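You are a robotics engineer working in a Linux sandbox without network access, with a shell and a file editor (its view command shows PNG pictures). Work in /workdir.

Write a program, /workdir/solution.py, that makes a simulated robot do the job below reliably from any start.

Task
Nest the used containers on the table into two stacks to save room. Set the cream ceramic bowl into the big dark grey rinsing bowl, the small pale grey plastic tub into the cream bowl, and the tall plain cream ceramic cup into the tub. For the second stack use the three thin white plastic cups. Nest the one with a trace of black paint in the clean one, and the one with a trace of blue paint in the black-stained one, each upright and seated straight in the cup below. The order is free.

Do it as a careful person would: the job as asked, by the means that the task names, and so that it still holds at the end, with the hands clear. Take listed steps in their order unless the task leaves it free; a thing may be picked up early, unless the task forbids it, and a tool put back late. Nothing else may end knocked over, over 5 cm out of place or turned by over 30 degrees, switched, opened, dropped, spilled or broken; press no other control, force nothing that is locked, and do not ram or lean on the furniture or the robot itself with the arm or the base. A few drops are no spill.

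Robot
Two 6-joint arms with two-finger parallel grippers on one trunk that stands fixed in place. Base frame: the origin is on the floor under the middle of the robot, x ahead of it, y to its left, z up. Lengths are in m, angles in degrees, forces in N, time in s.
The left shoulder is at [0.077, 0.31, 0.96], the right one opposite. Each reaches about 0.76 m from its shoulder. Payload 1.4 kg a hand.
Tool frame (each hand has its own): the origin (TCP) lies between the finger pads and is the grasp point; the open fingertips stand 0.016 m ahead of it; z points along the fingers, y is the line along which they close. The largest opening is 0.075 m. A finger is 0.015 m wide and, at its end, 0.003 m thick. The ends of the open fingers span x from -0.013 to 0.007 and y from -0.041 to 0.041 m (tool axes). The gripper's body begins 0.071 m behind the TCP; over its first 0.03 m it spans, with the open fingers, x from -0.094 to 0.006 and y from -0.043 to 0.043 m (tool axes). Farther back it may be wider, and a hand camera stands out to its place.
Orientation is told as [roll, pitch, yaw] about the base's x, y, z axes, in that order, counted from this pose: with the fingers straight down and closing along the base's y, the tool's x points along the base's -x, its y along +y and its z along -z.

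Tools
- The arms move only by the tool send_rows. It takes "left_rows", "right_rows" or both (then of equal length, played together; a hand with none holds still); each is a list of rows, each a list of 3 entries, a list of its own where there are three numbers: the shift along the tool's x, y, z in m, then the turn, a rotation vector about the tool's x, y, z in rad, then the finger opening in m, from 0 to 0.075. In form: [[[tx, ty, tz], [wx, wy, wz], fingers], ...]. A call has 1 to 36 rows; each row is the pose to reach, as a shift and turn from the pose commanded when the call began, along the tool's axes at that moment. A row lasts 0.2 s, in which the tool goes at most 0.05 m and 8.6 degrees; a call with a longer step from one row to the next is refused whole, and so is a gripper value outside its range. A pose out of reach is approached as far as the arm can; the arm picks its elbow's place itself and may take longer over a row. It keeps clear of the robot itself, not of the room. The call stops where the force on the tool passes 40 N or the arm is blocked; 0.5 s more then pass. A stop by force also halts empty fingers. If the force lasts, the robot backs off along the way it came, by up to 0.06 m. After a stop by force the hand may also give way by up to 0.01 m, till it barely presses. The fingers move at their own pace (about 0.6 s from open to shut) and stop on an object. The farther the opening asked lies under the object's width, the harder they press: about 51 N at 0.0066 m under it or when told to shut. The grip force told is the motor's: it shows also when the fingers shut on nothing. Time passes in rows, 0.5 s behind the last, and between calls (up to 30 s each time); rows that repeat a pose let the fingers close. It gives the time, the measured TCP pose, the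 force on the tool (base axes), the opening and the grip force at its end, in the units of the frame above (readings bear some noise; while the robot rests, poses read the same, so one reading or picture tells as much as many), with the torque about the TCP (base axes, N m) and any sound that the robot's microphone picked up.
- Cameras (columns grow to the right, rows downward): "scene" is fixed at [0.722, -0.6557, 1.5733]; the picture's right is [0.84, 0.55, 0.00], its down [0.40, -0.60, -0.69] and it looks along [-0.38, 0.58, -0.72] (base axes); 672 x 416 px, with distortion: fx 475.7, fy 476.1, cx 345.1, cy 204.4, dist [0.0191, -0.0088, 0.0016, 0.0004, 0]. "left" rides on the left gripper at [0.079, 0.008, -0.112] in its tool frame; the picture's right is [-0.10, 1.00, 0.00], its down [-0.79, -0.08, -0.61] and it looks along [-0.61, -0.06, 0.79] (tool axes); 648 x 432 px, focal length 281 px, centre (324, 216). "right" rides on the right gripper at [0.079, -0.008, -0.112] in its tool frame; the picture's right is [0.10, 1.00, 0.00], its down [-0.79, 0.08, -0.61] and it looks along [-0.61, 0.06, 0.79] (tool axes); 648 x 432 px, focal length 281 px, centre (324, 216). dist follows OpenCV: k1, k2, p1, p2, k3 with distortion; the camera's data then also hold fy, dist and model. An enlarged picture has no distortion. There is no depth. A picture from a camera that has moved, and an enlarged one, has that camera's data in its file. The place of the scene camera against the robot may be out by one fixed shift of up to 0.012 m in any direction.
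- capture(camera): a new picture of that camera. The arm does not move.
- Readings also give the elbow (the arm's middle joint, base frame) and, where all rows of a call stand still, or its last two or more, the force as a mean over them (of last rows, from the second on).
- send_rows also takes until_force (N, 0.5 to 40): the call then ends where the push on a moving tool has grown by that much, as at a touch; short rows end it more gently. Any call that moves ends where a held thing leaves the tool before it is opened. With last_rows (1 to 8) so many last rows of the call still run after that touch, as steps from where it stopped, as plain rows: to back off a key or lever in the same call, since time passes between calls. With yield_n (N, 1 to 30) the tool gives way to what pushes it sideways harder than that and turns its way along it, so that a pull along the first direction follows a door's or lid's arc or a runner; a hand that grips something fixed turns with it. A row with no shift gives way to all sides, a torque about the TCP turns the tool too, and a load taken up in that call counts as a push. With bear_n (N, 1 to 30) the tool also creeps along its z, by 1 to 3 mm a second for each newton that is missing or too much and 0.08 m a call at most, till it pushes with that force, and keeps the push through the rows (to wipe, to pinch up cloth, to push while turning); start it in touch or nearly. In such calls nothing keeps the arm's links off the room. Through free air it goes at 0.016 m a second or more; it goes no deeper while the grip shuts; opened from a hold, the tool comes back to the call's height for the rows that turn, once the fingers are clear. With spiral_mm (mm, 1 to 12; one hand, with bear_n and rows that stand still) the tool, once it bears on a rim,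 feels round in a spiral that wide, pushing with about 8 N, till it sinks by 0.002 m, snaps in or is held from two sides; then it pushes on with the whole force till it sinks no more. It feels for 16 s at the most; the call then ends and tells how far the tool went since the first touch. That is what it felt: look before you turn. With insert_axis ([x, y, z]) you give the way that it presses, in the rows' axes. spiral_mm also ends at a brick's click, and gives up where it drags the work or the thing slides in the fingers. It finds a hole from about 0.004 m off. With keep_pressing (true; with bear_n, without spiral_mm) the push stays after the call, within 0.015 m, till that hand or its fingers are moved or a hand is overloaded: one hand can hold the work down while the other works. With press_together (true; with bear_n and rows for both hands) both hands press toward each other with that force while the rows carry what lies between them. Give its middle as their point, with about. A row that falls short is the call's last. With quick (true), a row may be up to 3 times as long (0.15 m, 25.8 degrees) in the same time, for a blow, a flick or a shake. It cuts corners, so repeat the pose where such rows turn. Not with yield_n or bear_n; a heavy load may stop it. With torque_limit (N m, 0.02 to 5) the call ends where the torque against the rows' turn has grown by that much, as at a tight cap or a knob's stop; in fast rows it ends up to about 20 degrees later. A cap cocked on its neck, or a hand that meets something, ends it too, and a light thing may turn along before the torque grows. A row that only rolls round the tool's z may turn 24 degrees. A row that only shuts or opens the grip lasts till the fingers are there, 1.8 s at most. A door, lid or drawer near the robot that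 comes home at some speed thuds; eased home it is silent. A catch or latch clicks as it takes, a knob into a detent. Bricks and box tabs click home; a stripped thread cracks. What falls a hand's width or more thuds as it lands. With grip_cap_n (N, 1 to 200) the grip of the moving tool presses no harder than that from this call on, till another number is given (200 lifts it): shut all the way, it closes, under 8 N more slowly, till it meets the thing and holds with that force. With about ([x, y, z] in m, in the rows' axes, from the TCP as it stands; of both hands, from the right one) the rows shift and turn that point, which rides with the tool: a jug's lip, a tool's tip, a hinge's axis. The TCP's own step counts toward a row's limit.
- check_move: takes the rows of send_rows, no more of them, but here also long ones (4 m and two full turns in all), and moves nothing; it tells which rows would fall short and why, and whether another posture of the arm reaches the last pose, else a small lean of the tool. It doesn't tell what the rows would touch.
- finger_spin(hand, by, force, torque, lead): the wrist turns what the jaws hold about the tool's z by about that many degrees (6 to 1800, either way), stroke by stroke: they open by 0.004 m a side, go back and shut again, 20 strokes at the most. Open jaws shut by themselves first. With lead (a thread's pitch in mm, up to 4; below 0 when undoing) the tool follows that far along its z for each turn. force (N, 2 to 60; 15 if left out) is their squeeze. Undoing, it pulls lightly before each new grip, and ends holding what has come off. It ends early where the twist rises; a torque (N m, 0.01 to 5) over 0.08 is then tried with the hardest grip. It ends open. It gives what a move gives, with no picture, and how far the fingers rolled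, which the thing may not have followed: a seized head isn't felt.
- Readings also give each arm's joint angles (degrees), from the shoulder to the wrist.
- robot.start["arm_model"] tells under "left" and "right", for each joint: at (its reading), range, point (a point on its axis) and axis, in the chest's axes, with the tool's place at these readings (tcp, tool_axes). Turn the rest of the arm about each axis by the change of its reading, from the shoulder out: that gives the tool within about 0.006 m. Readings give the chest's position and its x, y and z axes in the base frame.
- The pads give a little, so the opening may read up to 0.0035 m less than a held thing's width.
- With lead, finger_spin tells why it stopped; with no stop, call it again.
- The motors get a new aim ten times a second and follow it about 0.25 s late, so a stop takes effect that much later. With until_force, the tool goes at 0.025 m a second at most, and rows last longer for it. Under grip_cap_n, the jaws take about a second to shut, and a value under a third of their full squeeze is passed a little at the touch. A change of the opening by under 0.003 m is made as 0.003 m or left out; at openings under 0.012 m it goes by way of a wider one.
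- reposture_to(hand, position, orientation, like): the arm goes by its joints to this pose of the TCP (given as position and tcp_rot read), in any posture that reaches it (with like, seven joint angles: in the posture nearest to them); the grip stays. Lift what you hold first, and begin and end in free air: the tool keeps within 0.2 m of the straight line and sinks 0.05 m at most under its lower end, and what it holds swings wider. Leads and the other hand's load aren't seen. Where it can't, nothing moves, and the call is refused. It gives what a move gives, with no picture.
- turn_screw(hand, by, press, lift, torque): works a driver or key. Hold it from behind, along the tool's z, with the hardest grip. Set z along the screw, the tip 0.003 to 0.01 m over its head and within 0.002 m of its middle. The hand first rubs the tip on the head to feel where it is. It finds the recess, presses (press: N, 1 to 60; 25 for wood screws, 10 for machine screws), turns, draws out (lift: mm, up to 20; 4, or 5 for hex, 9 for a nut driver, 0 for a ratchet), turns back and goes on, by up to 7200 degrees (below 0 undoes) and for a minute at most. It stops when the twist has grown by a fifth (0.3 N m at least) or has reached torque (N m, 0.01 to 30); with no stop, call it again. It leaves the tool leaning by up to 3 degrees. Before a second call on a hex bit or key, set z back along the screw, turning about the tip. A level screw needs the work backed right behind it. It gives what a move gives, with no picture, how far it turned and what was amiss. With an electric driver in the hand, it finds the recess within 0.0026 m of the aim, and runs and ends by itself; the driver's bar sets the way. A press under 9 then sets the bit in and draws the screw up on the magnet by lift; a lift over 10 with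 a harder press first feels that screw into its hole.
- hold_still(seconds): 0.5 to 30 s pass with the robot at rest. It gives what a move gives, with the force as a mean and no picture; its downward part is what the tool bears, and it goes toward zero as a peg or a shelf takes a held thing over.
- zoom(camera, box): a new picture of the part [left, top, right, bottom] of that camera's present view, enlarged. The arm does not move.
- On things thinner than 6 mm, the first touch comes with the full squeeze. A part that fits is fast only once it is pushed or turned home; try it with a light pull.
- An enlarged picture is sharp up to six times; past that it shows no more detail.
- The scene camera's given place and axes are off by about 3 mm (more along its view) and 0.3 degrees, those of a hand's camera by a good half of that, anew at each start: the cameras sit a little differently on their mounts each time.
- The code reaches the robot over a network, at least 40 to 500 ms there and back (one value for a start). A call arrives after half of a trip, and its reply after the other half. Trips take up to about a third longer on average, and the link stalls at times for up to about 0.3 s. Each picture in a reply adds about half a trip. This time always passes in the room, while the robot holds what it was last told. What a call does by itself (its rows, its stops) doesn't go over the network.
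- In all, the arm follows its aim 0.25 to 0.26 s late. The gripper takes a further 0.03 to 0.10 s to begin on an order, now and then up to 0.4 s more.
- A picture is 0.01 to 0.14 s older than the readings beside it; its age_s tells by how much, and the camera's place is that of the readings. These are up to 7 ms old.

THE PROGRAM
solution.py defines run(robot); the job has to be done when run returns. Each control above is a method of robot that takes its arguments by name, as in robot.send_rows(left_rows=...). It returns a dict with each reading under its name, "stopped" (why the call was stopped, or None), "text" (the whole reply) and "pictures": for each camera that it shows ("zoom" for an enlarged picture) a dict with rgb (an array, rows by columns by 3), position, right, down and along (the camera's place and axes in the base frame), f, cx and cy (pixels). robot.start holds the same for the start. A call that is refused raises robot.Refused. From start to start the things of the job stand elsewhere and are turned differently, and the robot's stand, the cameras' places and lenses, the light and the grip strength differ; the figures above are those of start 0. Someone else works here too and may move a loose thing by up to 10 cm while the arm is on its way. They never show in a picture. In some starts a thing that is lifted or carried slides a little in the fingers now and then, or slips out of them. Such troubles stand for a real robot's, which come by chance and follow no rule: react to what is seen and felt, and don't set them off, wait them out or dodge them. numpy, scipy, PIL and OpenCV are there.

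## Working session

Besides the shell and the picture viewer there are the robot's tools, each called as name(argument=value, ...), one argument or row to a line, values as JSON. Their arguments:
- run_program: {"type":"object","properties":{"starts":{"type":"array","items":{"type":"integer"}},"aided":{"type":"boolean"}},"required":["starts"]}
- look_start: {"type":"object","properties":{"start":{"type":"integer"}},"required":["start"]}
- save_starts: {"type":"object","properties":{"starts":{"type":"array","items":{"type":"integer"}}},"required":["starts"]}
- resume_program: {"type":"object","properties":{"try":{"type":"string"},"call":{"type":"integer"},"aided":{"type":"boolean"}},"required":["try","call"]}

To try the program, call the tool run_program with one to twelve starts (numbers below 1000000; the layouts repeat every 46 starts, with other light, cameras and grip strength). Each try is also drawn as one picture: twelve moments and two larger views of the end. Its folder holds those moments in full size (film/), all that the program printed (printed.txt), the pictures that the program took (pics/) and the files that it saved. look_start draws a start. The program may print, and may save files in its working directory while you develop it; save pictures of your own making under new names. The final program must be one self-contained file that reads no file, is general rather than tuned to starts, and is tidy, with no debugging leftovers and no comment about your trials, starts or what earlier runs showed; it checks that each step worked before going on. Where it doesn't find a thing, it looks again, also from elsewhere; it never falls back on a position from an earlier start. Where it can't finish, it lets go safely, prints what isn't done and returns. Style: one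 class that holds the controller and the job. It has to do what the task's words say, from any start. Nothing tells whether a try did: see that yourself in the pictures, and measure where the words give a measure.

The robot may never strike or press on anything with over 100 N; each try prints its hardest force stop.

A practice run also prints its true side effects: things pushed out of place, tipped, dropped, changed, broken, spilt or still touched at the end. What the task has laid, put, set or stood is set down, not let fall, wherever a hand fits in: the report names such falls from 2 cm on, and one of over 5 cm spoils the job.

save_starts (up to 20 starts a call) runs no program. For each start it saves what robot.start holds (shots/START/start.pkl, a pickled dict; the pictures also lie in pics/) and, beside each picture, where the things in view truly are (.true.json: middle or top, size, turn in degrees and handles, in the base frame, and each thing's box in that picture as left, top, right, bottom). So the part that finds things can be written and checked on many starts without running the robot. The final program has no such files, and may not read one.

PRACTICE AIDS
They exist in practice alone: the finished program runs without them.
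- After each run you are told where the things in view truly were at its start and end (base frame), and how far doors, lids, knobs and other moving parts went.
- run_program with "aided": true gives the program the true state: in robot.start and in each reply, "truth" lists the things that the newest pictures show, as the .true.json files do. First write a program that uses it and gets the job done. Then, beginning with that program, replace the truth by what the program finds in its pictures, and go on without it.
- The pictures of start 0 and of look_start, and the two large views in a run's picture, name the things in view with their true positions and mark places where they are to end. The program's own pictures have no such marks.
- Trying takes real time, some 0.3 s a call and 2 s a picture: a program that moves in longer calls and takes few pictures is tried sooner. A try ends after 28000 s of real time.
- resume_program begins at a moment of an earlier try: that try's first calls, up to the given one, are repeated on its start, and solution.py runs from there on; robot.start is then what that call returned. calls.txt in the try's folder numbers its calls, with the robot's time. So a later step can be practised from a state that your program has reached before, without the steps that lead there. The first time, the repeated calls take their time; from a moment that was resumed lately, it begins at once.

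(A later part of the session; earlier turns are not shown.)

```bash
cd /workdir && cat src/f_job.py src/z_dev.py
```

```text
    # ------------------------------------------------------------------------------------------- planning

    def risk(self, arm, tools, opening, things):
        """The cost of tool poses: strain on the arm, and nearness of the gripper to things and to the table."""
        cost = self.strain(arm, tools)
        able = np.isfinite(cost)
        housing, fingers = apply(tools[able], HOUSING), apply(tools[able], both_fingers(opening))
        cost[able] += 4 * shortfall(clearance(housing, things) - 0.008, 0.027) \
            + 6 * shortfall(housing[..., 2].min(-1) - TABLE - 0.008, 0.045) \
            + 2 * shortfall(clearance(fingers, things) - 0.0005, 0.012)
        return cost

    @staticmethod
    def spun(pose, count=72):
        """A container's pose, turned about its own axis in even steps."""
        return pose @ frame(np.zeros(3), turn(np.outer(np.linspace(0, 2 * np.pi, count, endpoint=False), UP)))

    @staticmethod
    def seat(thing, host):
        """The pose of a thing that stands in its host."""
        foot = foot_of(host)
        hub = foot + host.shape.hub * host.pose[:3, 2]
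        return frame([hub[0], hub[1], foot[2] + thing.shape.seat + thing.shape.height])

    def is_seated(self, thing, host):
        miss = apply(inverse(host.pose), foot_of(thing)) + UP * (host.shape.height - thing.shape.seat)
        aside, lean = (0.004, 4.0) if thing.kind == "cup" else (0.015, 8.0)
        return np.linalg.norm(miss[:2]) < aside and abs(miss[2]) < 0.008 and lean_of(thing.pose) < lean

    def pick_costs(self, arm, thing, hold, width):
        tools, others = self.spun(thing.pose) @ hold, self.standing_things(thing)
        cost = self.risk(arm, tools, width + APPROACH_GAP, others)
        able = np.isfinite(cost)
        hovers = self.within_reach(arm, shifted(tools[able], 0.05 * thing.pose[:3, 2] - 0.06 * tools[able, :3, 2]))
        cost[able] += 0.3 * self.risk(arm, hovers, width + APPROACH_GAP, others)
        return tools, cost

    def place_costs(self, arm, thing, pose, hold, width):
        tools = self.spun(pose) @ hold
        cost = self.risk(arm, tools, width + RELEASE_GAPS[-1], self.standing_things(thing))
        return tools, cost + 0.5 * self.strain(arm, shifted(tools, 0.07 * UP))

    def plan(self, thing, pose, styles=((1.0, 0),)):
        """The best pinch that serves to lift a thing and, if a pose is given, to set it down there.

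        A style is a share of the full depth and a skew.
        """
        best = Record(cost=np.inf)
        for (share, skew), arm, tilt, side in product(styles, self.arms, TILTS, (-1, 1)):
            choice = (thing, arm, tilt, side)
            cost = ((tilt - 20) / 30) ** 2 + 0.2 * arm.parked + 5 * (1 - share) ** 2 + (skew / 25) ** 2 \
                + 0.5 * self.tried[choice] ** 2
            if cost < best.cost:
                hold, width = pinch(thing.shape, side, tilt, share * thing.shape.pinch, skew)
                tools, picks = self.pick_costs(arm, thing, hold, width)
                cost += picks.min()
            if cost < best.cost and pose is not None:
                cost += self.place_costs(arm, thing, pose, hold, width)[1].min()
            if cost < best.cost:
                best = Record(cost=cost, arm=arm, width=width, choice=choice, style=(share, skew),
                              hold=inverse(thing.pose) @ tools[picks.argmin()])
        return best

    # --------------------------------------------------------------------------------- picking and placing

    def grasp(self, plan, thing):
        """Bring the fingers round a thing's wall and shut them."""
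        arm, depth = plan.arm, thing.shape.pinch

        def goal(out, back=0.0):
            tool = thing.pose @ plan.hold
            return self.within_reach(arm, shifted(tool, out * up_the_wall(thing, tool) - back * tool[:3, 2]))

        self.tried[plan.choice] += 1
        arm.opening = plan.width + APPROACH_GAP
        self.travel(arm, goal(depth + 0.03, 0.06))
        self.confirm(arm, thing)
        self.follow(arm, [goal(depth + 0.016)], CAREFUL)
        self.settle(arm, goal(depth + 0.012), 0.003)
        self.confirm(arm, thing)
        self.follow(arm, [goal(depth / 2)], GENTLE)
        self.follow(arm, [goal(0.0)], GENTLE)
        self.settle(arm, goal(0.0), 0.002, 1)
        self.confirm(arm, thing)
        self.note("grasp", arm, (inverse(goal(0.0)) @ self.tool(arm))[:3, 3])
        self.open_to(arm, 0.0)
        if not EMPTY_WIDTH < self.width(arm) < plan.width + 0.012:
            self.open_to(arm, plan.width + APPROACH_GAP)
            raise Setback(f"the fingers didn't get hold of the {thing.name}")
        # Shutting draws the wall to the middle between the fingers.
        arm.load, arm.grip, arm.origin = thing, inverse(self.tool(arm)) @ thing.pose, thing.pose
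        arm.grip[1, 3] = inverse(plan.hold)[1, 3]
        thing.host = None
        self.note_load_change(arm)

    @staticmethod
    def note_load_change(arm):
        """A change of load bends the arm anew."""
        arm.doubt[:6, :6] += np.diag(np.radians([0.05, 0.15, 0.2, 0.6, 0.6, 0.4]) ** 2)

    def carrying_poses(self, arm, pose):
        """Chooses how to turn the load for setting it down; gives the tool's pose as a function of the load's place."""
        tools, costs = self.place_costs(arm, arm.load, pose, inverse(arm.grip), self.width(arm))
        if np.isinf(costs.min()):
            return None
        chosen = tools[costs.argmin(), :3, :3]

        def tool_for(place):
            axes = chosen @ arm.grip[:3, :3]
            lean = np.cross(axes[:, 2], UP)
            return frame(place, turn(unit(lean) * np.arcsin(np.linalg.norm(lean))) @ axes) @ inverse(arm.grip)

        return tool_for

    def place(self, arm, host):
        """Set the load into its host."""
        thing = arm.load
        tool_for = self.carrying_poses(arm, self.seat(thing, host))
        if tool_for is None:
            self.put_down(arm)
            raise Setback(f"the {thing.name} can't be set into the {host.name} as it is held")

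        def goal(rise):
            return self.within_reach(arm, tool_for(self.seat(thing, host)[:3, 3] - bias + rise * UP))

        def miss():
            return foot_of(thing) + bias - apply(self.seat(thing, host), -UP * thing.shape.height)

        depth, bias = host.shape.height - thing.shape.seat, np.zeros(3)
        if goal(0.0)[2, 2] > -np.cos(np.radians(38)):
            self.travel(arm, self.stand_back(arm, goal(depth + 0.028)))
            self.confirm(arm, host)
        self.travel(arm, goal(depth + 0.028))
        self.confirm(arm, host)
        for rise in (0.02, 0.012):
            self.follow(arm, [goal(depth + rise)], GENTLE)
        self.confirm(arm, host)
        bias = 0.7 * self.cross_check(thing, host)
        self.note("bias", arm, bias)
        for _ in range(6):
            self.follow(arm, [goal(depth + 0.005)], GENTLE)
            if np.linalg.norm(miss()[:2]) < (0.001 if thing.kind == "cup" else 0.002):
                break
        self.note("entry", arm, miss())
        for rise in np.linspace(depth - 0.004, 0.008, int(depth / 0.012) + 1):
            for _ in range(3):
                self.follow(arm, [goal(rise)], GENTLE)
                self.note("down", arm, miss() - rise * UP)
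                if miss()[2] - rise < 0.008:
                    break
            else:
                raise Setback(f"the {thing.name} catches on the {host.name}")
        self.look(arm)
        self.touch_down(arm, self.seat(thing, host)[2, 3])
        self.let_go(arm)
        thing.host = host
        self.inspect(thing, self.look(arm))

    def note(self, *what):
        pass

    def touch_down(self, arm, height):
        """Lower the load in short steps till it stands, with its rim at about this height."""
        stalls, left = 0, arm.load.pose[2, 3] - height
        while left > -0.004 and stalls < (1 if left < 0.003 else 3):
            before = left
            self.follow(arm, [shifted(self.tool(arm), -0.003 * UP)], GENTLE)
            left = arm.load.pose[2, 3] - height
            stalls = stalls + 1 if before - left < 0.0018 else 0
            self.note("touch", arm, [before - left, left])

    def let_go(self, arm):
        """Open as far as there is room, and draw the fingers off along the wall."""
        thing, tool, width = arm.load, self.tool(arm), self.width(arm)
        others = self.standing_things()
        gap = next((gap for gap in RELEASE_GAPS if clearance(apply(tool, both_fingers(width + gap)), others) > 0.003),
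                   RELEASE_GAPS[-1])
        arm.load = None
        self.open_to(arm, width + gap)
        self.note_load_change(arm)
        clear = self.within_reach(arm, shifted(tool, (thing.shape.pinch + 0.02) * up_the_wall(thing, tool)))
        self.follow(arm, [clear], GENTLE)
        self.follow(arm, [shifted(clear, 0.005 * UP - 0.06 * clear[:3, 2])], CAREFUL)

    def free_spot(self, arm, thing, wanted):
        """A pose on the bare table, as near as may be to a wanted place, where the arm can set a thing down."""
        form, others = thing.shape, self.standing_things(thing)
        steps = box_points(*[np.arange(-0.15, 0.151, 0.015)] * 2, [0.0])
        poses = frame(np.r_[wanted[:2], TABLE + form.height] + steps[np.argsort(np.linalg.norm(steps, axis=1))])
        for pose in poses:
            spot = body(thing.kind, pose)
            if all(apart(spot, other) > form.radius + other.shape.radius + 0.025 for other in others) \
                    and np.linalg.norm((pose[:3, 3] - arm.links.foot)[:2]) < 0.66 \
                    and looks_bare(self.whole_scene, spot, self.things):
                return pose
        return None

    def put_down(self, arm):
        """Set the load back on the table."""
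        thing = arm.load
        pose = self.free_spot(arm, thing, arm.origin[:3, 3])
        pose = stood_up(arm.origin, thing.shape, arm.origin[:3, 3] + UP) if pose is None else pose
        tool_for = self.carrying_poses(arm, pose) or (lambda place: shifted(self.tool(arm), place - thing.pose[:3, 3]))
        self.travel(arm, self.within_reach(arm, tool_for(pose[:3, 3] + 0.04 * UP)))
        self.look(arm)
        for rise in (0.02, 0.008):
            self.follow(arm, [self.within_reach(arm, tool_for(pose[:3, 3] + rise * UP))], GENTLE)
        self.touch_down(arm, pose[2, 3])
        self.let_go(arm)
        thing.pose = stood_up(thing.pose, thing.shape, thing.pose[:3, 3] + UP)
        self.confirm(arm, thing)

    def fetch(self, plan, thing):
        """Draw a thing that stands too far off for a good grip nearer, just over the table."""
        arm = plan.arm
        self.grasp(plan, thing)
        tool = self.tool(arm)
        wanted = thing.pose[:3, 3] - 0.09 * posture(arm.links, tool).outward
        ways = np.array([thing.pose[:3, 3] + turn(UP * np.radians(angle)) @ (wanted - thing.pose[:3, 3]) * share
                         for share in (1.0, 0.75, 0.5) for angle in (0, 20, -20, 40, -40)]) - thing.pose[:3, 3]
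        points = np.concatenate([HOUSING, apply(arm.grip, skin(thing.shape))])
        gaps = np.min([clearance(apply(shifted(tool, share * ways), points), self.standing_things())
                       for share in (0.5, 1.0)], 0)
        way = ways[np.argmax(np.minimum(gaps, 0.025))]
        self.follow(arm, [shifted(tool, 0.2 * way + 0.008 * UP), shifted(tool, way + 0.008 * UP)], GENTLE)
        self.touch_down(arm, TABLE + thing.shape.height)
        self.let_go(arm)
        thing.pose = stood_up(thing.pose, thing.shape, thing.pose[:3, 3] + UP)
        self.confirm(arm, thing)

    # -------------------------------------------------------------------------------------------- the job

    def inspect(self, thing, view):
        """Check that a thing sits in its host, from more sides where in doubt; if it doesn't, it is to be set anew."""
        seen = False
        for around in (None, 0, 35):
            if around is not None:
                view = self.look_at(thing.pose[:3, 3], distance=0.22, steepest=35, around=around)
            if view and self.measure(view, thing, doubt_of(0.004, [4, 4, 0.1])):
                seen = True
                self.note("seat", self.arms[0], np.r_[apply(inverse(thing.host.pose), foot_of(thing)) + UP * thing.host.shape.height, lean_of(thing.pose) / 1000, view.measure_result.support / 10])
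                if self.is_seated(thing, thing.host):
                    return
        if not seen:
            self.give_up_place(thing, "isn't where it was set")
        thing.host = None
        raise Setback(f"the {thing.name} doesn't sit straight")

    def name_cups(self):
        """Tell the plastic cups apart by what lies on their floors."""
        cups = [thing for thing in self.things if thing.kind == "cup"]
        for steepest in (25, 15):
            paints = [cup.paint for cup in cups]
            for cup in cups:
                cup.paint = cup.paint if paints.count(cup.paint) == 1 else None
            for cup in cups:
                view = None if cup.paint else self.look_at(cup.pose[:3, 3], steepest=steepest)
                for other in cups:
                    if view and other.paint is None and self.check_place(view, other):
                        other.paint = paint_in(view, other, self.things)
        unseen = {"clean", "black", "blue"} - {cup.paint for cup in cups}
        for cup in cups:
            if cup.paint is None and len(unseen) == 1:
                cup.paint = unseen.pop()
            cup.name = f"{cup.paint} cup" if cup.paint else "cup"
        if not all(cup.paint for cup in cups):
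            raise Setback("the plastic cups can't be told apart")

    def advance(self, thing, host):
        """Do the next step toward having a thing in its host."""
        for arm in self.arms:
            if arm.load is thing:
                return self.place(arm, host)
            if arm.load:
                return self.put_down(arm)
        plan = self.plan(thing, self.seat(thing, host))
        direct = plan.cost < 7
        if not direct:
            nearer = self.plan(thing, None, list(product((1.0, 0.7, 0.5), (0, 15, 30, 45))))
            direct = nearer.cost > plan.cost - 2
            plan = plan if direct else nearer
        if np.isinf(plan.cost):
            raise Setback(f"the {thing.name} is out of reach")
        if not plan.arm.tied:
            self.tie(plan.arm)
        elif direct:
            self.grasp(plan, thing)
            self.rise(plan.arm, 0.035)
            self.look(plan.arm)
        else:
            self.fetch(plan, thing)
        return None

    def recover(self, arm):
        """After a setback: take a hand straight up, out of what it may be in."""
        lowest = foot_of(arm.load)[2] if arm.load else self.tool(arm)[2, 3] - 0.02
        tops = [t.pose[2, 3] for t in self.standing_things() + sum(self.lost, [])
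                if np.linalg.norm((t.pose - self.tool(arm))[:2, 3]) < t.shape.radius + 0.1]
        wanted = max(tops, default=TABLE) + 0.025 - lowest
        if wanted > 0.005:
            self.rise(arm, wanted)

    def open_steps(self):
        """The steps that are still to do, as names of a thing and its host."""
        named = {thing.name: thing for thing in self.things}
        return [(guest, host) for guest, host in JOB
                if guest not in named or host not in named or named[guest].host is not named[host]]

    def final_check(self):
        for arm in self.arms:
            self.park(arm)
        for thing in self.standing_things():
            if thing.host and self.stack_of(thing) == [thing]:
                view = self.close_up_of(thing.host)
                if not (view and self.check_place(view, thing)):
                    view = self.look_at(thing.pose[:3, 3])
                    if view and self.check_place(view, thing) is False:
                        self.give_up_place(self.base_of(thing), "is no longer where it was")
                self.inspect(thing, view)

    def next_step(self, failures):
        """A thing and its host that are ready to be joined; None if there is no such pair."""
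        named, steps = {thing.name: thing for thing in self.things}, self.open_steps()
        return next(((named[guest], named[host]) for guest, host in steps if guest in named and host in named
                     and failures[named[guest]] < 6 and all(host != other for other, _ in steps)), None)

    def attempt(self, action, *arguments):
        """Do something that may go wrong; tell whether it went well."""
        try:
            action(*arguments)
            return True
        except (Setback, self.robot.Refused) as trouble:
            print(f"Setback: {trouble}.")
            return False

    def run(self):
        self.attempt(self.survey)
        failures = Counter()
        while sum(failures.values()) < 25:
            step = self.next_step(failures)
            if self.lost and not self.searched:
                topic, done = "search", self.attempt(self.find_lost)
            elif any(thing.name == "cup" for thing in self.things) and failures["naming"] < 2:
                topic, done = "naming", self.attempt(self.name_cups)
            elif step:
                topic, done = step[0], self.attempt(self.advance, *step)
            elif self.attempt(self.final_check):
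                break
            else:
                topic, done = "check", False
            if not done:
                failures[topic] += 1
                for arm in self.arms:
                    self.attempt(self.recover, arm)
        for arm in self.arms:
            if arm.load and not self.attempt(self.put_down, arm):
                self.attempt(self.put_down, arm) if arm.load else None
            if not arm.parked:
                self.attempt(self.park, arm)
        for guest, host in self.open_steps():
            print(f"Not done: the {guest} isn't in the {host}.")


def run(robot):
    Nester(robot).run()


# ============================================================================================ DEV HARNESS
import pickle, traceback, time, inspect
np.set_printoptions(suppress=True, linewidth=200, precision=1)
ROLE = {'blank bowl': 'bowl', 'grey rinsing bowl': 'basin', 'shard tub': 'tub', 'blank cup': 'mug',
        'black paint cup': 'black cup', 'mixing cup': 'clean cup', 'blue paint cup': 'blue cup'}


MOVES = []
LOG = open('log.txt', 'w')
_print = print


def say(*a):
    _print(*a, file=LOG)
    LOG.flush()


def print(*a):
    _print(*a)
    say(*a)


class Tap:
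    def __init__(self, robot):
        self.robot, self.start, self.Refused, self.calls = robot, robot.start, robot.Refused, 0
        self.truth, self.picture = {}, None

    def __getattr__(self, name):
        def call(**kw):
            self.calls += 1
            reply = getattr(self.robot, name)(**kw)
            for t in reply.get('truth') or []:
                if t['name'] in ROLE and 'size' in t:
                    self.truth[ROLE[t['name']]] = (self.calls, t)
            if reply.get('pictures'):
                self.picture = list(reply['pictures'].values())[0]
            if name == 'send_rows':
                MOVES.append((self.calls, kw, {k: v for k, v in reply.items() if k not in ('pictures', 'truth')}))
                extra = [l for l in reply['text'].split('\n') if any(w in l.lower() for w in ('reach', 'sound', 'heard', 'thud', 'slid', 'left the', 'blocked'))]
                if reply['stopped'] or extra:
                    say('   !! call', self.calls, reply['stopped'], [e for e in extra if e != reply['stopped']])
            return reply
        return call


class Dev(Nester):
    shots = 0
    log = []
    told = {}

    def note(self, what, arm, values):
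        say('       ', 'c%d' % self.robot.calls, what, np.array(values) * 1000, 'F', np.round(self.last[arm.hand + '_force']))

    def regain(self, stack):
        print('  regain c%d' % self.robot.calls, [t.name for t in stack], np.round(stack[0].pose[:3, 3] * 1000), 'lean %.0f' % lean_of(stack[0].pose)) if self.whole_scene is not None and stack[0].name != 'cup' and self.arms[0].tied + self.arms[1].tied else None
        Nester.regain(self, stack)

    def recover(self, arm):
        if arm.hand == 'left':
            print('  at c%d t%.0f' % (self.robot.calls, self.last['clock']))
        Nester.recover(self, arm)

    def touch_down(self, arm, height):
        thing = arm.load
        host = min(self.standing_things(), key=lambda t: apart(t, thing) - 0.01 * t.pose[2, 3])
        T = self.robot.truth
        if thing.name in T and host.name in T:
            say('   REL', thing.name, 'truth', np.array(T[thing.name][1]['centre'][:2]) * 1000 - np.array(T[host.name][1]['centre'][:2]) * 1000)
        Nester.touch_down(self, arm, height)

    def where(self):
        return next((f.function + ':' + str(f.lineno) for f in inspect.stack()[2:] if f.function not in ('look', 'where', 'confirm', 'look_from')), '')

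    def truth_line(self):
        out = []
        for t in self.things:
            if t.name in self.robot.truth and self.robot.truth[t.name][0] == self.robot.calls:
                x = self.robot.truth[t.name][1]
                now = (x['centre'], x['tilt'])
                if self.told.setdefault(t.name, now) != now:
                    self.told[t.name] = now
                    out.append('%s@%s z%.3f t%d y%d' % (t.name.split()[0], np.array(x['centre'][:2]) * 1000, x['centre'][2] - x['size'][2] / 2, x['tilt'], x['yaw']))
        return ' '.join(out)

    def draw(self, view, label):
        im = np.ascontiguousarray(view.rgb[:, :, ::-1].astype(np.uint8))
        im[view.clear == 0] = (im[view.clear == 0] * 0.8 + np.array([40, 0, 0])).astype(np.uint8)
        for t in self.things:
            p, _, _ = outline(t, view.pose[:3, 3], self.things)
            px = project(view, p)
            for x, y in px[in_sight(view, px)]:
                cv2.circle(im, (int(round(x)), int(round(y))), 1, (0, 0, 255) if t not in [a.load for a in self.arms] else (0, 200, 0), -1)
        cv2.putText(im, label, (4, 425), 0, 0.5, (0, 255, 255), 1)
        cv2.imwrite('v%03d.jpg' % self.robot.calls, im)

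    def look(self, arm):
        before = self.tool(arm)
        grip = arm.grip
        state = dict(things=[(t.kind, t.name, t.pose.copy(), t.host and t.host.name) for t in self.things], load=arm.load and arm.load.name, grip=arm.grip, error=arm.error.copy(), doubt=arm.doubt.copy(), seen_at=arm.seen_at, mount=arm.mount, tied=arm.tied)
        view = Nester.look(self, arm)
        change = twist_between(before, self.tool(arm))
        line = 'c%d t%.0f %s %s sup%.2f/%d d%s %s' % (self.robot.calls, self.last['clock'], arm.hand[0], self.where(), view.result.support, view.result.count, change[:3] * 1000, np.degrees(change[3:]))
        line += ' w%.1f g%.0f F%s' % (self.width(arm) * 1000, self.last[arm.hand + '_grip_force'], np.round(self.last[arm.hand + '_force']))
        if arm.load:
            g = twist_between(grip, arm.grip)
            line += ' | grip%.2f/%d %s %s lean%.1f z%.4f' % (view.grip_result.support, view.grip_result.count, g[:3] * 1000, np.degrees(g[3:]), lean_of(arm.load.pose), arm.load.pose[2, 3] - arm.load.shape.height)
        say(line, self.truth_line())
        self.draw(view, line[:40])
        self.log.append(dict(call=self.robot.calls, hand=arm.hand, picture=self.robot.picture, last={k: v for k, v in self.last.items() if k != 'pictures'}, state=state, truth=dict(self.robot.truth)))
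        return view

    def check_place(self, view, thing):
        before = thing.pose
        ok = Nester.check_place(self, view, thing)
        r = view.place_result
        say('     place', thing.name, ok, '%.2f/%d' % (r.support, r.count), twist_between(before, thing.pose)[:3] * 1000)
        return ok

    def plan(self, thing, host, *a, **k):
        p = Nester.plan(self, thing, host, *a, **k)
        say('PLAN', thing.name, host is not None, np.isfinite(p.cost) and (p.arm.hand, *p.choice[2:], p.style, round(float(p.cost), 2)))
        return p

    def survey(self):
        Nester.survey(self)
        say('SURVEY dz%.1f' % (self.scene_shift[2] * 1000), [(t.kind, getattr(t, 'paint', None), np.round(t.pose[:2, 3] * 1000).tolist()) for t in self.things])
        self.draw(self.whole_scene, 'survey')


def run(robot):
    dev = Dev(Tap(robot))
    try:
        dev.run()
    except Exception:
        say(traceback.format_exc())
        print('CRASH', traceback.format_exc().split('\n')[-2])
    print('END', [(t.name.split()[0], round(float(lean_of(t.pose)), 1)) for t in dev.things if t.host], 'truth', [(k.split()[0], v[1]['tilt']) for k, v in dev.robot.truth.items() if v[1]['tilt']])
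    print('END t%.0f calls %d cpu %.0f' % (dev.last['clock'], dev.robot.calls, time.process_time()))
    pickle.dump(({k: v for k, v in robot.start.items() if k not in ('pictures', 'truth')}, MOVES), open('moves.pkl', 'wb'))
    pickle.dump(dev.log, open('log.pkl', 'wb'))
```

run_program(
  starts=[11,12,13,15],
  aided=true,
)

```text
start 11: the program ran to its end; ended at 277 s after 209 calls; force stops 0; side effects: none; picture: runs/018_start11/film.png
truly, at the start (base frame, m): blank bowl middle [0.331, 0.035, 0.778], turned -6.0 degrees; grey rinsing bowl middle [0.343, -0.203, 0.782], turned -20.0 degrees; shard tub middle [0.48, 0.0, 0.78], turned -90.0 degrees; blank cup middle [0.7, -0.367, 0.795], turned 16.0 degrees; black paint cup middle [0.247, -0.485, 0.778], turned -24.0 degrees; mixing cup middle [0.474, -0.422, 0.778], turned 43.0 degrees; blue paint cup middle [0.454, -0.563, 0.778], turned -162.0 degrees; rubber stamp middle [0.57, 0.28, 0.789], turned -90.0 degrees
truly, at the end (base frame, m): blank bowl middle [0.348, -0.203, 0.787], turned -25.0 degrees; grey rinsing bowl middle [0.345, -0.202, 0.782], turned -21.0 degrees; shard tub middle [0.348, -0.203, 0.805], turned -99.0 degrees; blank cup middle [0.348, -0.203, 0.823], turned 49.0 degrees; black paint cup middle [0.476, -0.421, 0.81], turned 3.0 degrees; mixing cup middle [0.476, -0.421, 0.778], turned 44.0 degrees; blue paint cup middle [0.476, -0.421, 0.841], turned -151.0 degrees
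truly, parts that move: kitchen scale tare button slides from 0 (shut) to 2 (open) mm: -0 at the start, -0 to -0 on the way, -0 at the end; lilac turntable turns from 0 (shut) to 360 (open) degrees: -0 at the start, -0 to -0 on the way, -0 at the end
END [('bowl', 1.5), ('tub', 1.1), ('black', 1.0), ('mug', 1.9), ('blue', 1.1)] truth [('bowl', 2), ('tub', 2), ('mug', 2), ('blue', 1)]
END t276 calls 209 cpu 30

start 12: the program ran to its end; ended at 336 s after 217 calls; force stops 0; side effects: none; picture: runs/018_start12/film.png
truly, at the start (base frame, m): blank bowl middle [0.428, 0.361, 0.778], turned 8.0 degrees; grey rinsing bowl middle [0.443, -0.007, 0.782], turned 28.0 degrees; shard tub middle [0.58, 0.2, 0.78], turned -90.0 degrees; blank cup middle [0.702, -0.022, 0.795], turned 176.0 degrees; black paint cup middle [0.385, -0.353, 0.778], turned 61.0 degrees; mixing cup middle [0.404, -0.23, 0.778], turned 36.0 degrees; blue paint cup middle [0.566, -0.31, 0.778], turned -80.0 degrees; kitchen scale tare button middle [0.668, 0.169, 0.769], slid to -0.0 (shut 0.0, open 0.002)
truly, at the end (base frame, m): blank bowl middle [0.444, -0.008, 0.789], turned -31.0 degrees; grey rinsing bowl middle [0.442, -0.008, 0.782], turned 27.0 degrees; shard tub middle [0.442, -0.009, 0.806], turned -118.0 degrees; blank cup middle [0.442, -0.009, 0.825], turned -156.0 degrees; black paint cup middle [0.407, -0.229, 0.808], turned 89.0 degrees; mixing cup middle [0.407, -0.229, 0.778], turned 37.0 degrees; blue paint cup middle [0.407, -0.229, 0.84], turned -60.0 degrees; blank tile middle [0.45, -0.65, 0.754], turned -90.0 degrees
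truly, parts that move: kitchen scale tare button slides from 0 (shut) to 2 (open) mm: -0 at the start, -0 to -0 on the way, -0 at the end; lilac turntable turns from 0 (shut) to 360 (open) degrees: -0 at the start, -0 to -0 on the way, -0 at the end
END [('bowl', 2.2), ('tub', 1.0), ('mug', 1.2), ('blue', 0.3), ('black', 0.2)] truth [('bowl', 3), ('tub', 1), ('mug', 1), ('blue', 1)]
END t335 calls 217 cpu 33

start 13: the program ran to its end; ended at 379 s after 302 calls; force stops 0; side effects: mixing cup was pushed out of place; picture: runs/018_start13/film.png
truly, at the start (base frame, m): blank bowl middle [0.358, 0.383, 0.778], turned 64.0 degrees; grey rinsing bowl middle [0.424, 0.069, 0.782], turned -169.0 degrees; shard tub middle [0.53, 0.35, 0.78], turned -90.0 degrees; blank cup middle [0.722, -0.054, 0.795], turned 18.0 degrees; black paint cup middle [0.329, -0.157, 0.778], turned 84.0 degrees; mixing cup middle [0.474, -0.117, 0.778], turned 67.0 degrees; blue paint cup middle [0.459, -0.226, 0.778], turned 160.0 degrees; kitchen scale tare button middle [0.618, 0.319, 0.769], slid to -0.0 (shut 0.0, open 0.002); wooden stirring stick middle [0.65, 0.26, 0.754], turned 0.0 degrees
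truly, at the end (base frame, m): blank bowl middle [0.422, 0.066, 0.785], turned 12.0 degrees; grey rinsing bowl middle [0.423, 0.066, 0.782], turned -168.0 degrees; shard tub middle [0.423, 0.065, 0.802], turned -128.0 degrees; blank cup middle [0.423, 0.066, 0.821], turned 37.0 degrees; black paint cup middle [0.474, -0.135, 0.809], turned 88.0 degrees; mixing cup middle [0.474, -0.135, 0.778], turned 136.0 degrees; blue paint cup middle [0.474, -0.135, 0.841], turned 165.0 degrees; blank tile middle [0.4, -0.5, 0.754], turned -90.0 degrees; blank tile middle [0.4, -0.63, 0.754], turned -90.0 degrees
truly, parts that move: kitchen scale tare button slides from 0 (shut) to 2 (open) mm: -0 at the start, -0 to -0 on the way, -0 at the end; lilac turntable turns from 0 (shut) to 360 (open) degrees: -0 at the start, -0 to -0 on the way, -0 at the end
Setback: the black cup doesn't sit straight.
  at c178 t238
Setback: the clean cup is no longer where it was.
  at c196 t257
  regain c201 ['clean cup'] [ 487. -133.  805.] lean 0
Setback: the blue cup doesn't sit straight.
  at c263 t333
END [('mug', 2.8), ('bowl', 1.2), ('tub', 4.1), ('black', 1.4), ('blue', 1.4)] truth [('bowl', 2), ('tub', 3), ('mug', 3), ('black', 1), ('blue', 1)]
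END t379 calls 302 cpu 44

start 15: the program ran to its end; ended at 294 s after 210 calls; force stops 0; side effects: none; picture: runs/018_start15/film.png
truly, at the start (base frame, m): blank bowl middle [0.463, 0.343, 0.778], turned 37.0 degrees; grey rinsing bowl middle [0.45, 0.012, 0.782], turned 177.0 degrees; shard tub middle [0.63, 0.25, 0.78], turned -90.0 degrees; blank cup middle [0.655, -0.017, 0.795], turned 128.0 degrees; black paint cup middle [0.425, -0.321, 0.778], turned -162.0 degrees; mixing cup middle [0.454, -0.18, 0.778], turned -155.0 degrees; blue paint cup middle [0.571, -0.317, 0.778], turned -105.0 degrees
truly, at the end (base frame, m): blank bowl middle [0.453, 0.011, 0.785], turned -26.0 degrees; grey rinsing bowl middle [0.452, 0.01, 0.782], turned 179.0 degrees; shard tub middle [0.454, 0.011, 0.802], turned -121.0 degrees; blank cup middle [0.453, 0.011, 0.821], turned 115.0 degrees; black paint cup middle [0.455, -0.175, 0.81], turned -143.0 degrees; mixing cup middle [0.455, -0.175, 0.778], turned -155.0 degrees; blue paint cup middle [0.455, -0.175, 0.842], turned -81.0 degrees
truly, parts that move: lilac turntable turns from 0 (shut) to 360 (open) degrees: -0 at the start, -0 to -0 on the way, -0 at the end; kitchen scale tare button slides from 0 (shut) to 2 (open) mm: -0 at the start, -0 to -0 on the way, -0 at the end
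END [('bowl', 0.9), ('tub', 2.2), ('mug', 3.0), ('blue', 0.3), ('black', 1.1)] truth [('bowl', 1), ('tub', 3), ('mug', 3)]
END t293 calls 210 cpu 31
```

```bash
cd /workdir && cat lg.sh && awk '/^c1[4-9][0-9]|^c2[0-9][0-9]/{f=1} f' runs/018_start13/log.txt | cut -c1-260 | head -150
```

```text
#!/bin/bash
# lg.sh run from to
awk -v a=$2 -v b=$3 '{ if (match($0,/c[0-9]+ /)) c=substr($0,RSTART+1,RLENGTH-2)+0; if (c>=a && c<=b) print }' runs/$1/log.txt | sed 's/  */ /g; s/\[ /[/g; s/\. / /g' | cut -c1-${4:-230}
c142 t198 r grasp:1242 sup0.68/807 d[-0.4 -2.2  0.7] [ 0.3 -0.3  0.1] w33.9 g0 F[0. 1. 2.] 
     place black cup True 0.71/169 [0.1 0.1 0.2]
c145 t202 r grasp:1245 sup0.62/680 d[ 1.3 -1.7 -0.4] [ 0.3 -0.1 -0.2] w33.9 g0 F[-1. -0.  2.] 
     place black cup True 0.69/156 [-0.1 -0.4  0.5]
c148 t205 r grasp:1249 sup0.63/384 d[ 0.2 -0.4 -0. ] [ 0.  0. -0.] w33.9 g0 F[-3. -1.  2.] 
     place black cup True 0.68/145 [-0.1 -0.2  0.1]
        c148 grasp [-0.  -1.4  1.3] F [-3. -1.  2.]
c151 t209 r advance:1454 sup0.68/511 d[ 0.6  0.8 -0.1] [-0.1  0.2  0.3] w3.9 g58 F[ 0.  0. -4.] | grip0.74/116 [ 0.4 -0.2 -1. ] [-2.1 -0.3  0.6] lean2.5 z0.7803 black@[ 324. -159.] z0.780 t2 y85
c155 t214 r place:1299 sup0.61/412 d[ 1.8 -0.2  0.1] [0.3 0.6 0.2] w3.9 g58 F[-3. -1.  0.] | grip0.73/116 [-0.1  0.1  0. ] [-0.3  0.1 -0. ] lean1.3 z0.8329 black@[ 474. -116.] z0.834 t0 y87
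     place clean cup True 0.71/120 [-0.5  0.2  1.1]
c158 t217 r place:1302 sup0.62/378 d[ 1.2 -1.7 -0.5] [-0.   0.1 -0.1] w3.9 g58 F[8. 2. 0.] | grip0.72/116 [ 0.   0.  -0.1] [ 0.1 -0.  -0.3] lean0.4 z0.8156 black@[ 475. -120.] z0.816 t1 y86
     place clean cup True 0.68/113 [-0.3  0.1  0.7]
        c159 bias [-0.6 -0.2  0. ] F [8. 2. 0.]
        c163 entry [-0.   0.5 28.9] F [-4. -1. -0.]
        c164 down [3.  1.2 3.8] F [1. 0. 1.]
        c165 down [8.  4.7 8. ] F [0. 0. 3.]
        c166 down [-6.2 -1.3 -8.5] F [3. 1. 2.]
c167 t226 r place:1318 sup0.57/341 d[-0.9  1.3  1.1] [-0.1 -0.4 -0.2] w3.9 g58 F[3. 1. 2.] | grip0.63/95 [-0.  -0.2 -0.5] [ 0.1 -0.4 -0.1] lean0.7 z0.7829 black@[ 468. -117.] z0.783 t1 y86 clean@[ 468. -117.] z0.751 t0 y67
   REL black cup truth [0. 0.]
        c168 touch [1.1 0.3] F [5. 2. 4.]
c172 t232 r place:1322 sup0.63/586 d[ 1.9 -1.5 -1.6] [0.3 0.4 0.5] w30.0 g0 F[ 5.  2. -0.] black@[ 468. -117.] z0.782 t0 y86
        c172 seat [-5.2 -0.2 30.3  1.3 69.7] F [-0.  1.  0.]
c175 t235 r look_at:1035 sup0.65/693 d[ 2.  -0.5  1.3] [-0.2  0.2 -0.4] w74.9 g0 F[-6. -4. -1.] 
        c175 seat [-7.  -0.1 31.1  2.5 69.1] F [ 1.  1. -0.]
c178 t238 r look_at:1035 sup0.65/559 d[-0.8  1.9 -0.3] [-0.2  0.   0.2] w74.9 g0 F[3. 3. 0.] 
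        c178 seat [-7.2  0.3 31.2  2.9 68. ] F [-1.  2. -1.]
Setback: the black cup doesn't sit straight.
  at c178 t238
PLAN black cup True ('right', 20, 1, (1.0, 0), 0.01)
c181 t241 r grasp:1242 sup0.64/679 d[ 1.3 -1.8  0.7] [ 0.1  0.1 -0.3] w33.5 g0 F[3. 0. 1.] 
     place black cup True 0.66/157 [-0.3  0.   0.3]
c184 t244 r grasp:1245 sup0.57/598 d[0.4 1.8 0.9] [-0.   0.5  0.3] w33.5 g0 F[-0. -1.  3.] 
     place black cup True 0.63/147 [-0.3 -0.   0.2]
c187 t248 r grasp:1249 sup0.52/479 d[-0.3  0.1  0.4] [ 0.1  0.1 -0. ] w33.5 g0 F[-0.  0.  1.] 
     place black cup True 0.63/138 [-0.2 -0.1  0.3]
        c187 grasp [0.1 0.3 0.4] F [-0.  0.  1.]
c191 t253 r advance:1454 sup0.50/559 d[ 0.6 -0.3 -1.2] [ 0.1 -0.1  0. ] w3.5 g58 F[-1. -0. -2.] | grip0.62/120 [ 2.   1.9 -1.3] [ 2.2 -1.3 -0.4] lean0.8 z0.8174 black@[ 466. -116.] z0.818 t2 y83 clean@[ 466. -117.] z0.785 t2 y64
c195 t257 r place:1299 sup0.49/516 d[0.1 0.8 0.4] [ 0.2 -0.1 -0. ] w3.5 g58 F[2. 0. 2.] | grip0.63/119 [ 0.3  0.2 -0.5] [ 0.2  0.4 -0.1] lean1.2 z0.8440 black@[ 476. -114.] z0.845 t2 y82 clean@[ 477. -114.] z0.812 t3 y63
     place clean cup False 0.12/116 [0. 0. 0.]
     place clean cup False 0.27/142 [0. 0. 0.]
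Setback: the clean cup is no longer where it was.
  at c196 t257
c197 t257 r search_views:1139 sup0.62/402 d[ 0.1  0.1 -0.4] [ 0.1 -0.   0. ] w3.5 g58 F[2. 0. 2.] | grip0.61/117 [ 2.   1.6 -3.7] [-0.5  0.9  1.9] lean1.1 z0.8462 
   !! call 199 None ['heard: thud']
c201 t264 r search_views:1141 sup0.66/442 d[1.9 0.4 1.1] [-0.4 -0.3 -0.2] w3.5 g58 F[1. 0. 2.] | grip0.80/121 [-2.7 -2.3  5.3] [ 0.9 -0.8 -2.9] lean2.7 z0.8509 black@[ 359. -104.] z0.851 t3 y81 blue@[ 458. -228.] z0.751 t0 y160
  regain c201 ['clean cup'] [ 487. -133.  805.] lean 0
c204 t267 r place:1299 sup0.61/523 d[ 0.3  2.7 -1.4] [ 0.4 -0.1  0.2] w3.5 g58 F[-5. -2. -1.] | grip0.71/119 [ 0.1  0.3 -0.2] [-0.5 -0.  -0.2] lean0.7 z0.8325 black@[ 479. -133.] z0.835 t0 y81 clean@[ 480. -137.] z0.751 t0 y128
     place clean cup True 0.76/118 [ 0.4 -0.3 -0.8]
c207 t270 r place:1302 sup0.60/474 d[ 0.5 -0.2  0.6] [0.  0.1 0. ] w3.5 g58 F[-1. -1.  2.] | grip0.70/119 [-0.1 -0.1  0.4] [ 0.2  0.1 -0. ] lean0.1 z0.8174 black@[ 480. -135.] z0.820 t0 y81
     place clean cup True 0.70/115 [ 0.5 -0.5 -0.4]
        c208 bias [-1.6 -1.   0. ] F [-1. -1.  2.]
        c211 entry [ 0.4 -0.5 27.9] F [1. 1. 1.]
        c212 down [0.9 0.2 2.1] F [-0. -0.  2.]
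        c213 down [1.1 0.6 0.2] F [2. 1. 3.]
c214 t277 r place:1318 sup0.55/441 d[ 0.  -0.8  1.4] [-0.1  0.2  0.1] w3.5 g58 F[2. 1. 3.] | grip0.77/102 [ 0.8  0.5 -1.4] [-0.3  0.3  0.6] lean0.6 z0.7913 black@[ 482. -135.] z0.791 t0 y81 clean@[ 481. -136.] z0.751 t0 y128
   REL black cup truth [1. 1.]
        c215 touch [3.  7.8] F [-2.  0.  2.]
        c216 touch [2.6 5.1] F [-0.  1.  1.]
        c217 touch [2.5 2.6] F [-0. -1.  2.]
        c218 touch [1.6 1. ] F [2. 2. 4.]
c222 t286 r place:1322 sup0.64/723 d[ 0.4 -1.3 -0.2] [-0.3  0.3 -0.3] w29.6 g0 F[5. 1. 0.] black@[ 482. -135.] z0.782 t1 y81 clean@[ 482. -135.] z0.751 t0 y128
        c222 seat [ 0.5  0.1 31.5  0.9 74.8] F [-0.  1.  0.]
PLAN blue cup True ('right', 20, -1, (1.0, 0), 0.01)
c225 t290 r grasp:1242 sup0.62/505 d[1.4 1.4 0.4] [ 0.3 -0.3  0.2] w33.5 g0 F[2. 0. 2.] 
     place blue cup True 0.73/169 [ 0.7 -0.1 -1.6]
c228 t294 r grasp:1245 sup0.61/423 d[ 0.9 -0.7 -0.4] [-0.1  0.  -0.2] w33.5 g0 F[-3. -1.  0.] 
     place blue cup True 0.71/158 [ 0.  -0.3 -0. ]
c231 t297 r grasp:1249 sup0.62/418 d[ 0.6 -0.4  0.1] [ 0.2  0.1 -0.1] w33.5 g0 F[ 1. -1.  3.] 
     place blue cup True 0.70/149 [-0.4 -0.5  0.3]
        c231 grasp [-1.9  0.7  1.4] F [ 1. -1.  3.]
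c235 t302 r advance:1454 sup0.68/228 d[-1.9 -1.5  0.3] [-0.1  0.4 -0. ] w3.9 g57 F[ 2. -0. -2.] | grip0.71/116 [-0.9 -0.1 -0.2] [-1.7  0.7  2. ] lean2.7 z0.7872 blue@[ 459. -227.] z0.787 t2 y158
c239 t308 r place:1299 sup0.63/370 d[ 2.7 -0.9  0.5] [ 0.5  0.2 -0.1] w3.5 g58 F[-1. -0.  2.] | grip0.74/117 [ 0.3 -0.1 -0.2] [-0.9  1.3 -0.3] lean1.7 z0.8684 blue@[ 483. -135.] z0.870 t1 y168
     place black cup True 0.62/183 [-0.5 -0.1 -0.1]
c242 t310 r place:1302 sup0.63/347 d[-0.8 -0.1 -0.4] [ 0.1 -0.2 -0. ] w3.5 g58 F[4. 1. 1.] | grip0.74/116 [ 0.1 -0.1 -0.3] [ 0.2  0.  -0.2] lean0.7 z0.8422 blue@[ 480. -135.] z0.843 t1 y168
     place black cup True 0.63/193 [-0.  -0.2 -0.1]
        c243 bias [ 0.2  0.7 -0. ] F [4. 1. 1.]
        c245 entry [-0.6  0.4 28.5] F [4. 2. 1.]
        c246 down [1.1 0.7 3.4] F [2. 0. 1.]
        c247 down [5.  2.4 9.6] F [-0.  0.  3.]
        c248 down [8.4 5.1 7.8] F [-0.  1.  5.]
c249 t317 r place:1318 sup0.44/328 d[-1.4  0.7  1.7] [ 0.2 -0.  -0. ] w3.5 g58 F[-0.  1.  5.] | grip0.68/116 [-0.1 -0.2 -0.4] [-0.4  0.1  0.3] lean2.4 z0.8300 black@[ 486. -131.] z0.783 t6 y80 blue@[ 489. -128.] z0.830 t3 y168 clean@[ 484. -133.] z0.753 t5 y12
   REL blue cup truth [3. 3.]
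        c250 touch [ 2.3 16. ] F [-2. -0.  4.]
        c251 touch [ 1. 15.] F [0. 0. 4.]
        c252 touch [ 1.1 13.9] F [2. 1. 7.]
        c253 touch [ 0.3 13.6] F [1. 1. 6.]
c257 t327 r place:1322 sup0.41/568 d[-0.4 -3.  -0.3] [ 0.2  0.4 -0.2] w29.6 g0 F[5. 2. 1.] black@[ 479. -133.] z0.782 t1 y90 blue@[ 479. -133.] z0.814 t1 y169 clean@[ 479. -133.] z0.751 t0 y138
        c257 seat [-4.2 -0.7 31.   0.9 70.9] F [0. 0. 1.]
c260 t330 r look_at:1035 sup0.64/643 d[ 1.6 -0.8  0.7] [ 0.3  0.  -0.3] w74.9 g0 F[-9. -4. -4.] 
        c260 seat [-5.4 -0.1 31.8  1.6 71.9] F [ 1.  0. -0.]
c263 t333 r look_at:1035 sup0.63/662 d[-0.1  0.7  0.9] [-0.2 -0.1 -0.3] w74.9 g0 F[-1. -0.  1.] 
        c263 seat [-6.1 -0.  32.5  2.2 69.3] F [0. 2. 1.]
Setback: the blue cup doesn't sit straight.
  at c263 t333
PLAN blue cup True ('right', 20, 1, (1.0, 0), 0.01)
c266 t337 r grasp:1242 sup0.63/718 d[-0.1  0.1  1. ] [ 0.   0.1 -0.1] w33.5 g0 F[-1. -1. -2.] 
     place blue cup True 0.66/151 [ 0.5  0.1 -0.5]
c269 t340 r grasp:1245 sup0.55/663 d[-0.   1.8 -0.2] [0.3 0.2 0.3] w33.5 g0 F[2. 1. 2.] 
     place blue cup True 0.66/142 [-1.1  0.1  0.9]
c272 t344 r grasp:1249 sup0.54/604 d[-0.7  0.1  0.5] [-0.   0.  -0.1] w33.5 g0 F[2. 2. 2.] 
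     place blue cup True 0.62/134 [-0.3  0.   0.1]
        c272 grasp [-0.  -0.9 -1.1] F [2. 2. 2.]
c276 t349 r advance:1454 sup0.53/596 d[ 4.3  1.7 -1.4] [ 0.1 -0.5  1.3] w3.5 g57 F[ 2.  0. -1.] | grip0.76/121 [1.1 1.2 0.5] [ 1.4 -1.  -0.6] lean0.5 z0.8473 black@[ 473. -137.] z0.782 t1 y88 blue@[ 476. -135.] z0.848 t1 y167 clean@[ 473. -137.] z0.751 t0 y136
c280 t353 r place:1299 sup0.57/586 d[1.1 0.8 0.4] [0.2 0.1 0.3] w3.5 g58 F[1. 1. 2.] | grip0.76/121 [-0.   0.   0.1] [-0.2 -0.1 -0.3] lean0.6 z0.8680 blue@[ 478. -134.] z0.870 t1 y165
     place black cup True 0.66/178 [-4.6 -0.6  0.1]
c283 t356 r place:1302 sup0.66/575 d[ 1.4 -1.7 -0.3] [ 0.1 -0.  -0.1] w3.5 g58 F[1. 0. 1.] | grip0.77/121 [ 0. -0. -0.] [-0.1  0.  -0.3] lean0.1 z0.8489 blue@[ 475. -138.] z0.851 t1 y164
     place black cup True 0.69/188 [-0.1  0.1  0.2]
        c284 bias [-1.  -0.5  0. ] F [1. 0. 1.]
        c286 entry [ 0.2 -0.2 29. ] F [ 0. -0.  0.]
        c287 down [-0.6  0.4  0.4] F [-1. -1.  2.]
        c288 down [0.8 0.3 2.5] F [3. 1. 2.]
c289 t362 r place:1318 sup0.63/532 d[0.5 0.7 0.9] [ 0.  -0.1 -0.1] w3.5 g58 F[3. 1. 2.] | grip0.76/103 [ 0.6  0.4 -1. ] [0.2 0.6 0.2] lean0.4 z0.8238 black@[ 474. -136.] z0.782 t1 y88 blue@[ 474. -135.] z0.824 t1 y165 clean@[ 473. -136.] z0.751 t0 y136
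   REL blue cup truth [0. 1.]
        c290 touch [2.8 9. ] F [ 1. -0.  2.]
        c291 touch [3.6 5.4] F [-0.  0.  1.]
        c292 touch [2.9 2.5] F [-1.  0.  2.]
        c293 touch [1.7 0.8] F [1. 0. 3.]
c297 t371 r place:1322 sup0.68/763 d[-0.4 -1.9  1.1] [-0.4  0.3 -0.1] w29.6 g0 F[ 1. -1. -3.] black@[ 474. -135.] z0.782 t1 y88 blue@[ 474. -135.] z0.814 t1 y165 clean@[ 474. -135.] z0.751 t0 y136
        c297 seat [ 0.4  0.1 31.6  0.9 73.6] F [-0.  0.  0.]
     place mug True 0.63/463 [-2.   0.4 -1.9]
        c301 seat [ 0.4  1.7  4.1  2.8 91.2] F [-0. -1.  0.]
     place blue cup True 0.79/367 [-5.  -0.6 -0. ]
        c302 seat [ 0.9  0.5 31.8  1.4 84.6] F [-0. -1.  0.]
END [('mug', 2.8), ('bowl', 1.2), ('tub', 4.1), ('black', 1.4), ('blue', 1.4)] truth [('bowl', 2), ('tub', 3), ('mug', 3), ('black', 1), ('blue', 1)]
END t379 calls 302 cpu 44
```

View /workdir/runs/018_start13/film.png

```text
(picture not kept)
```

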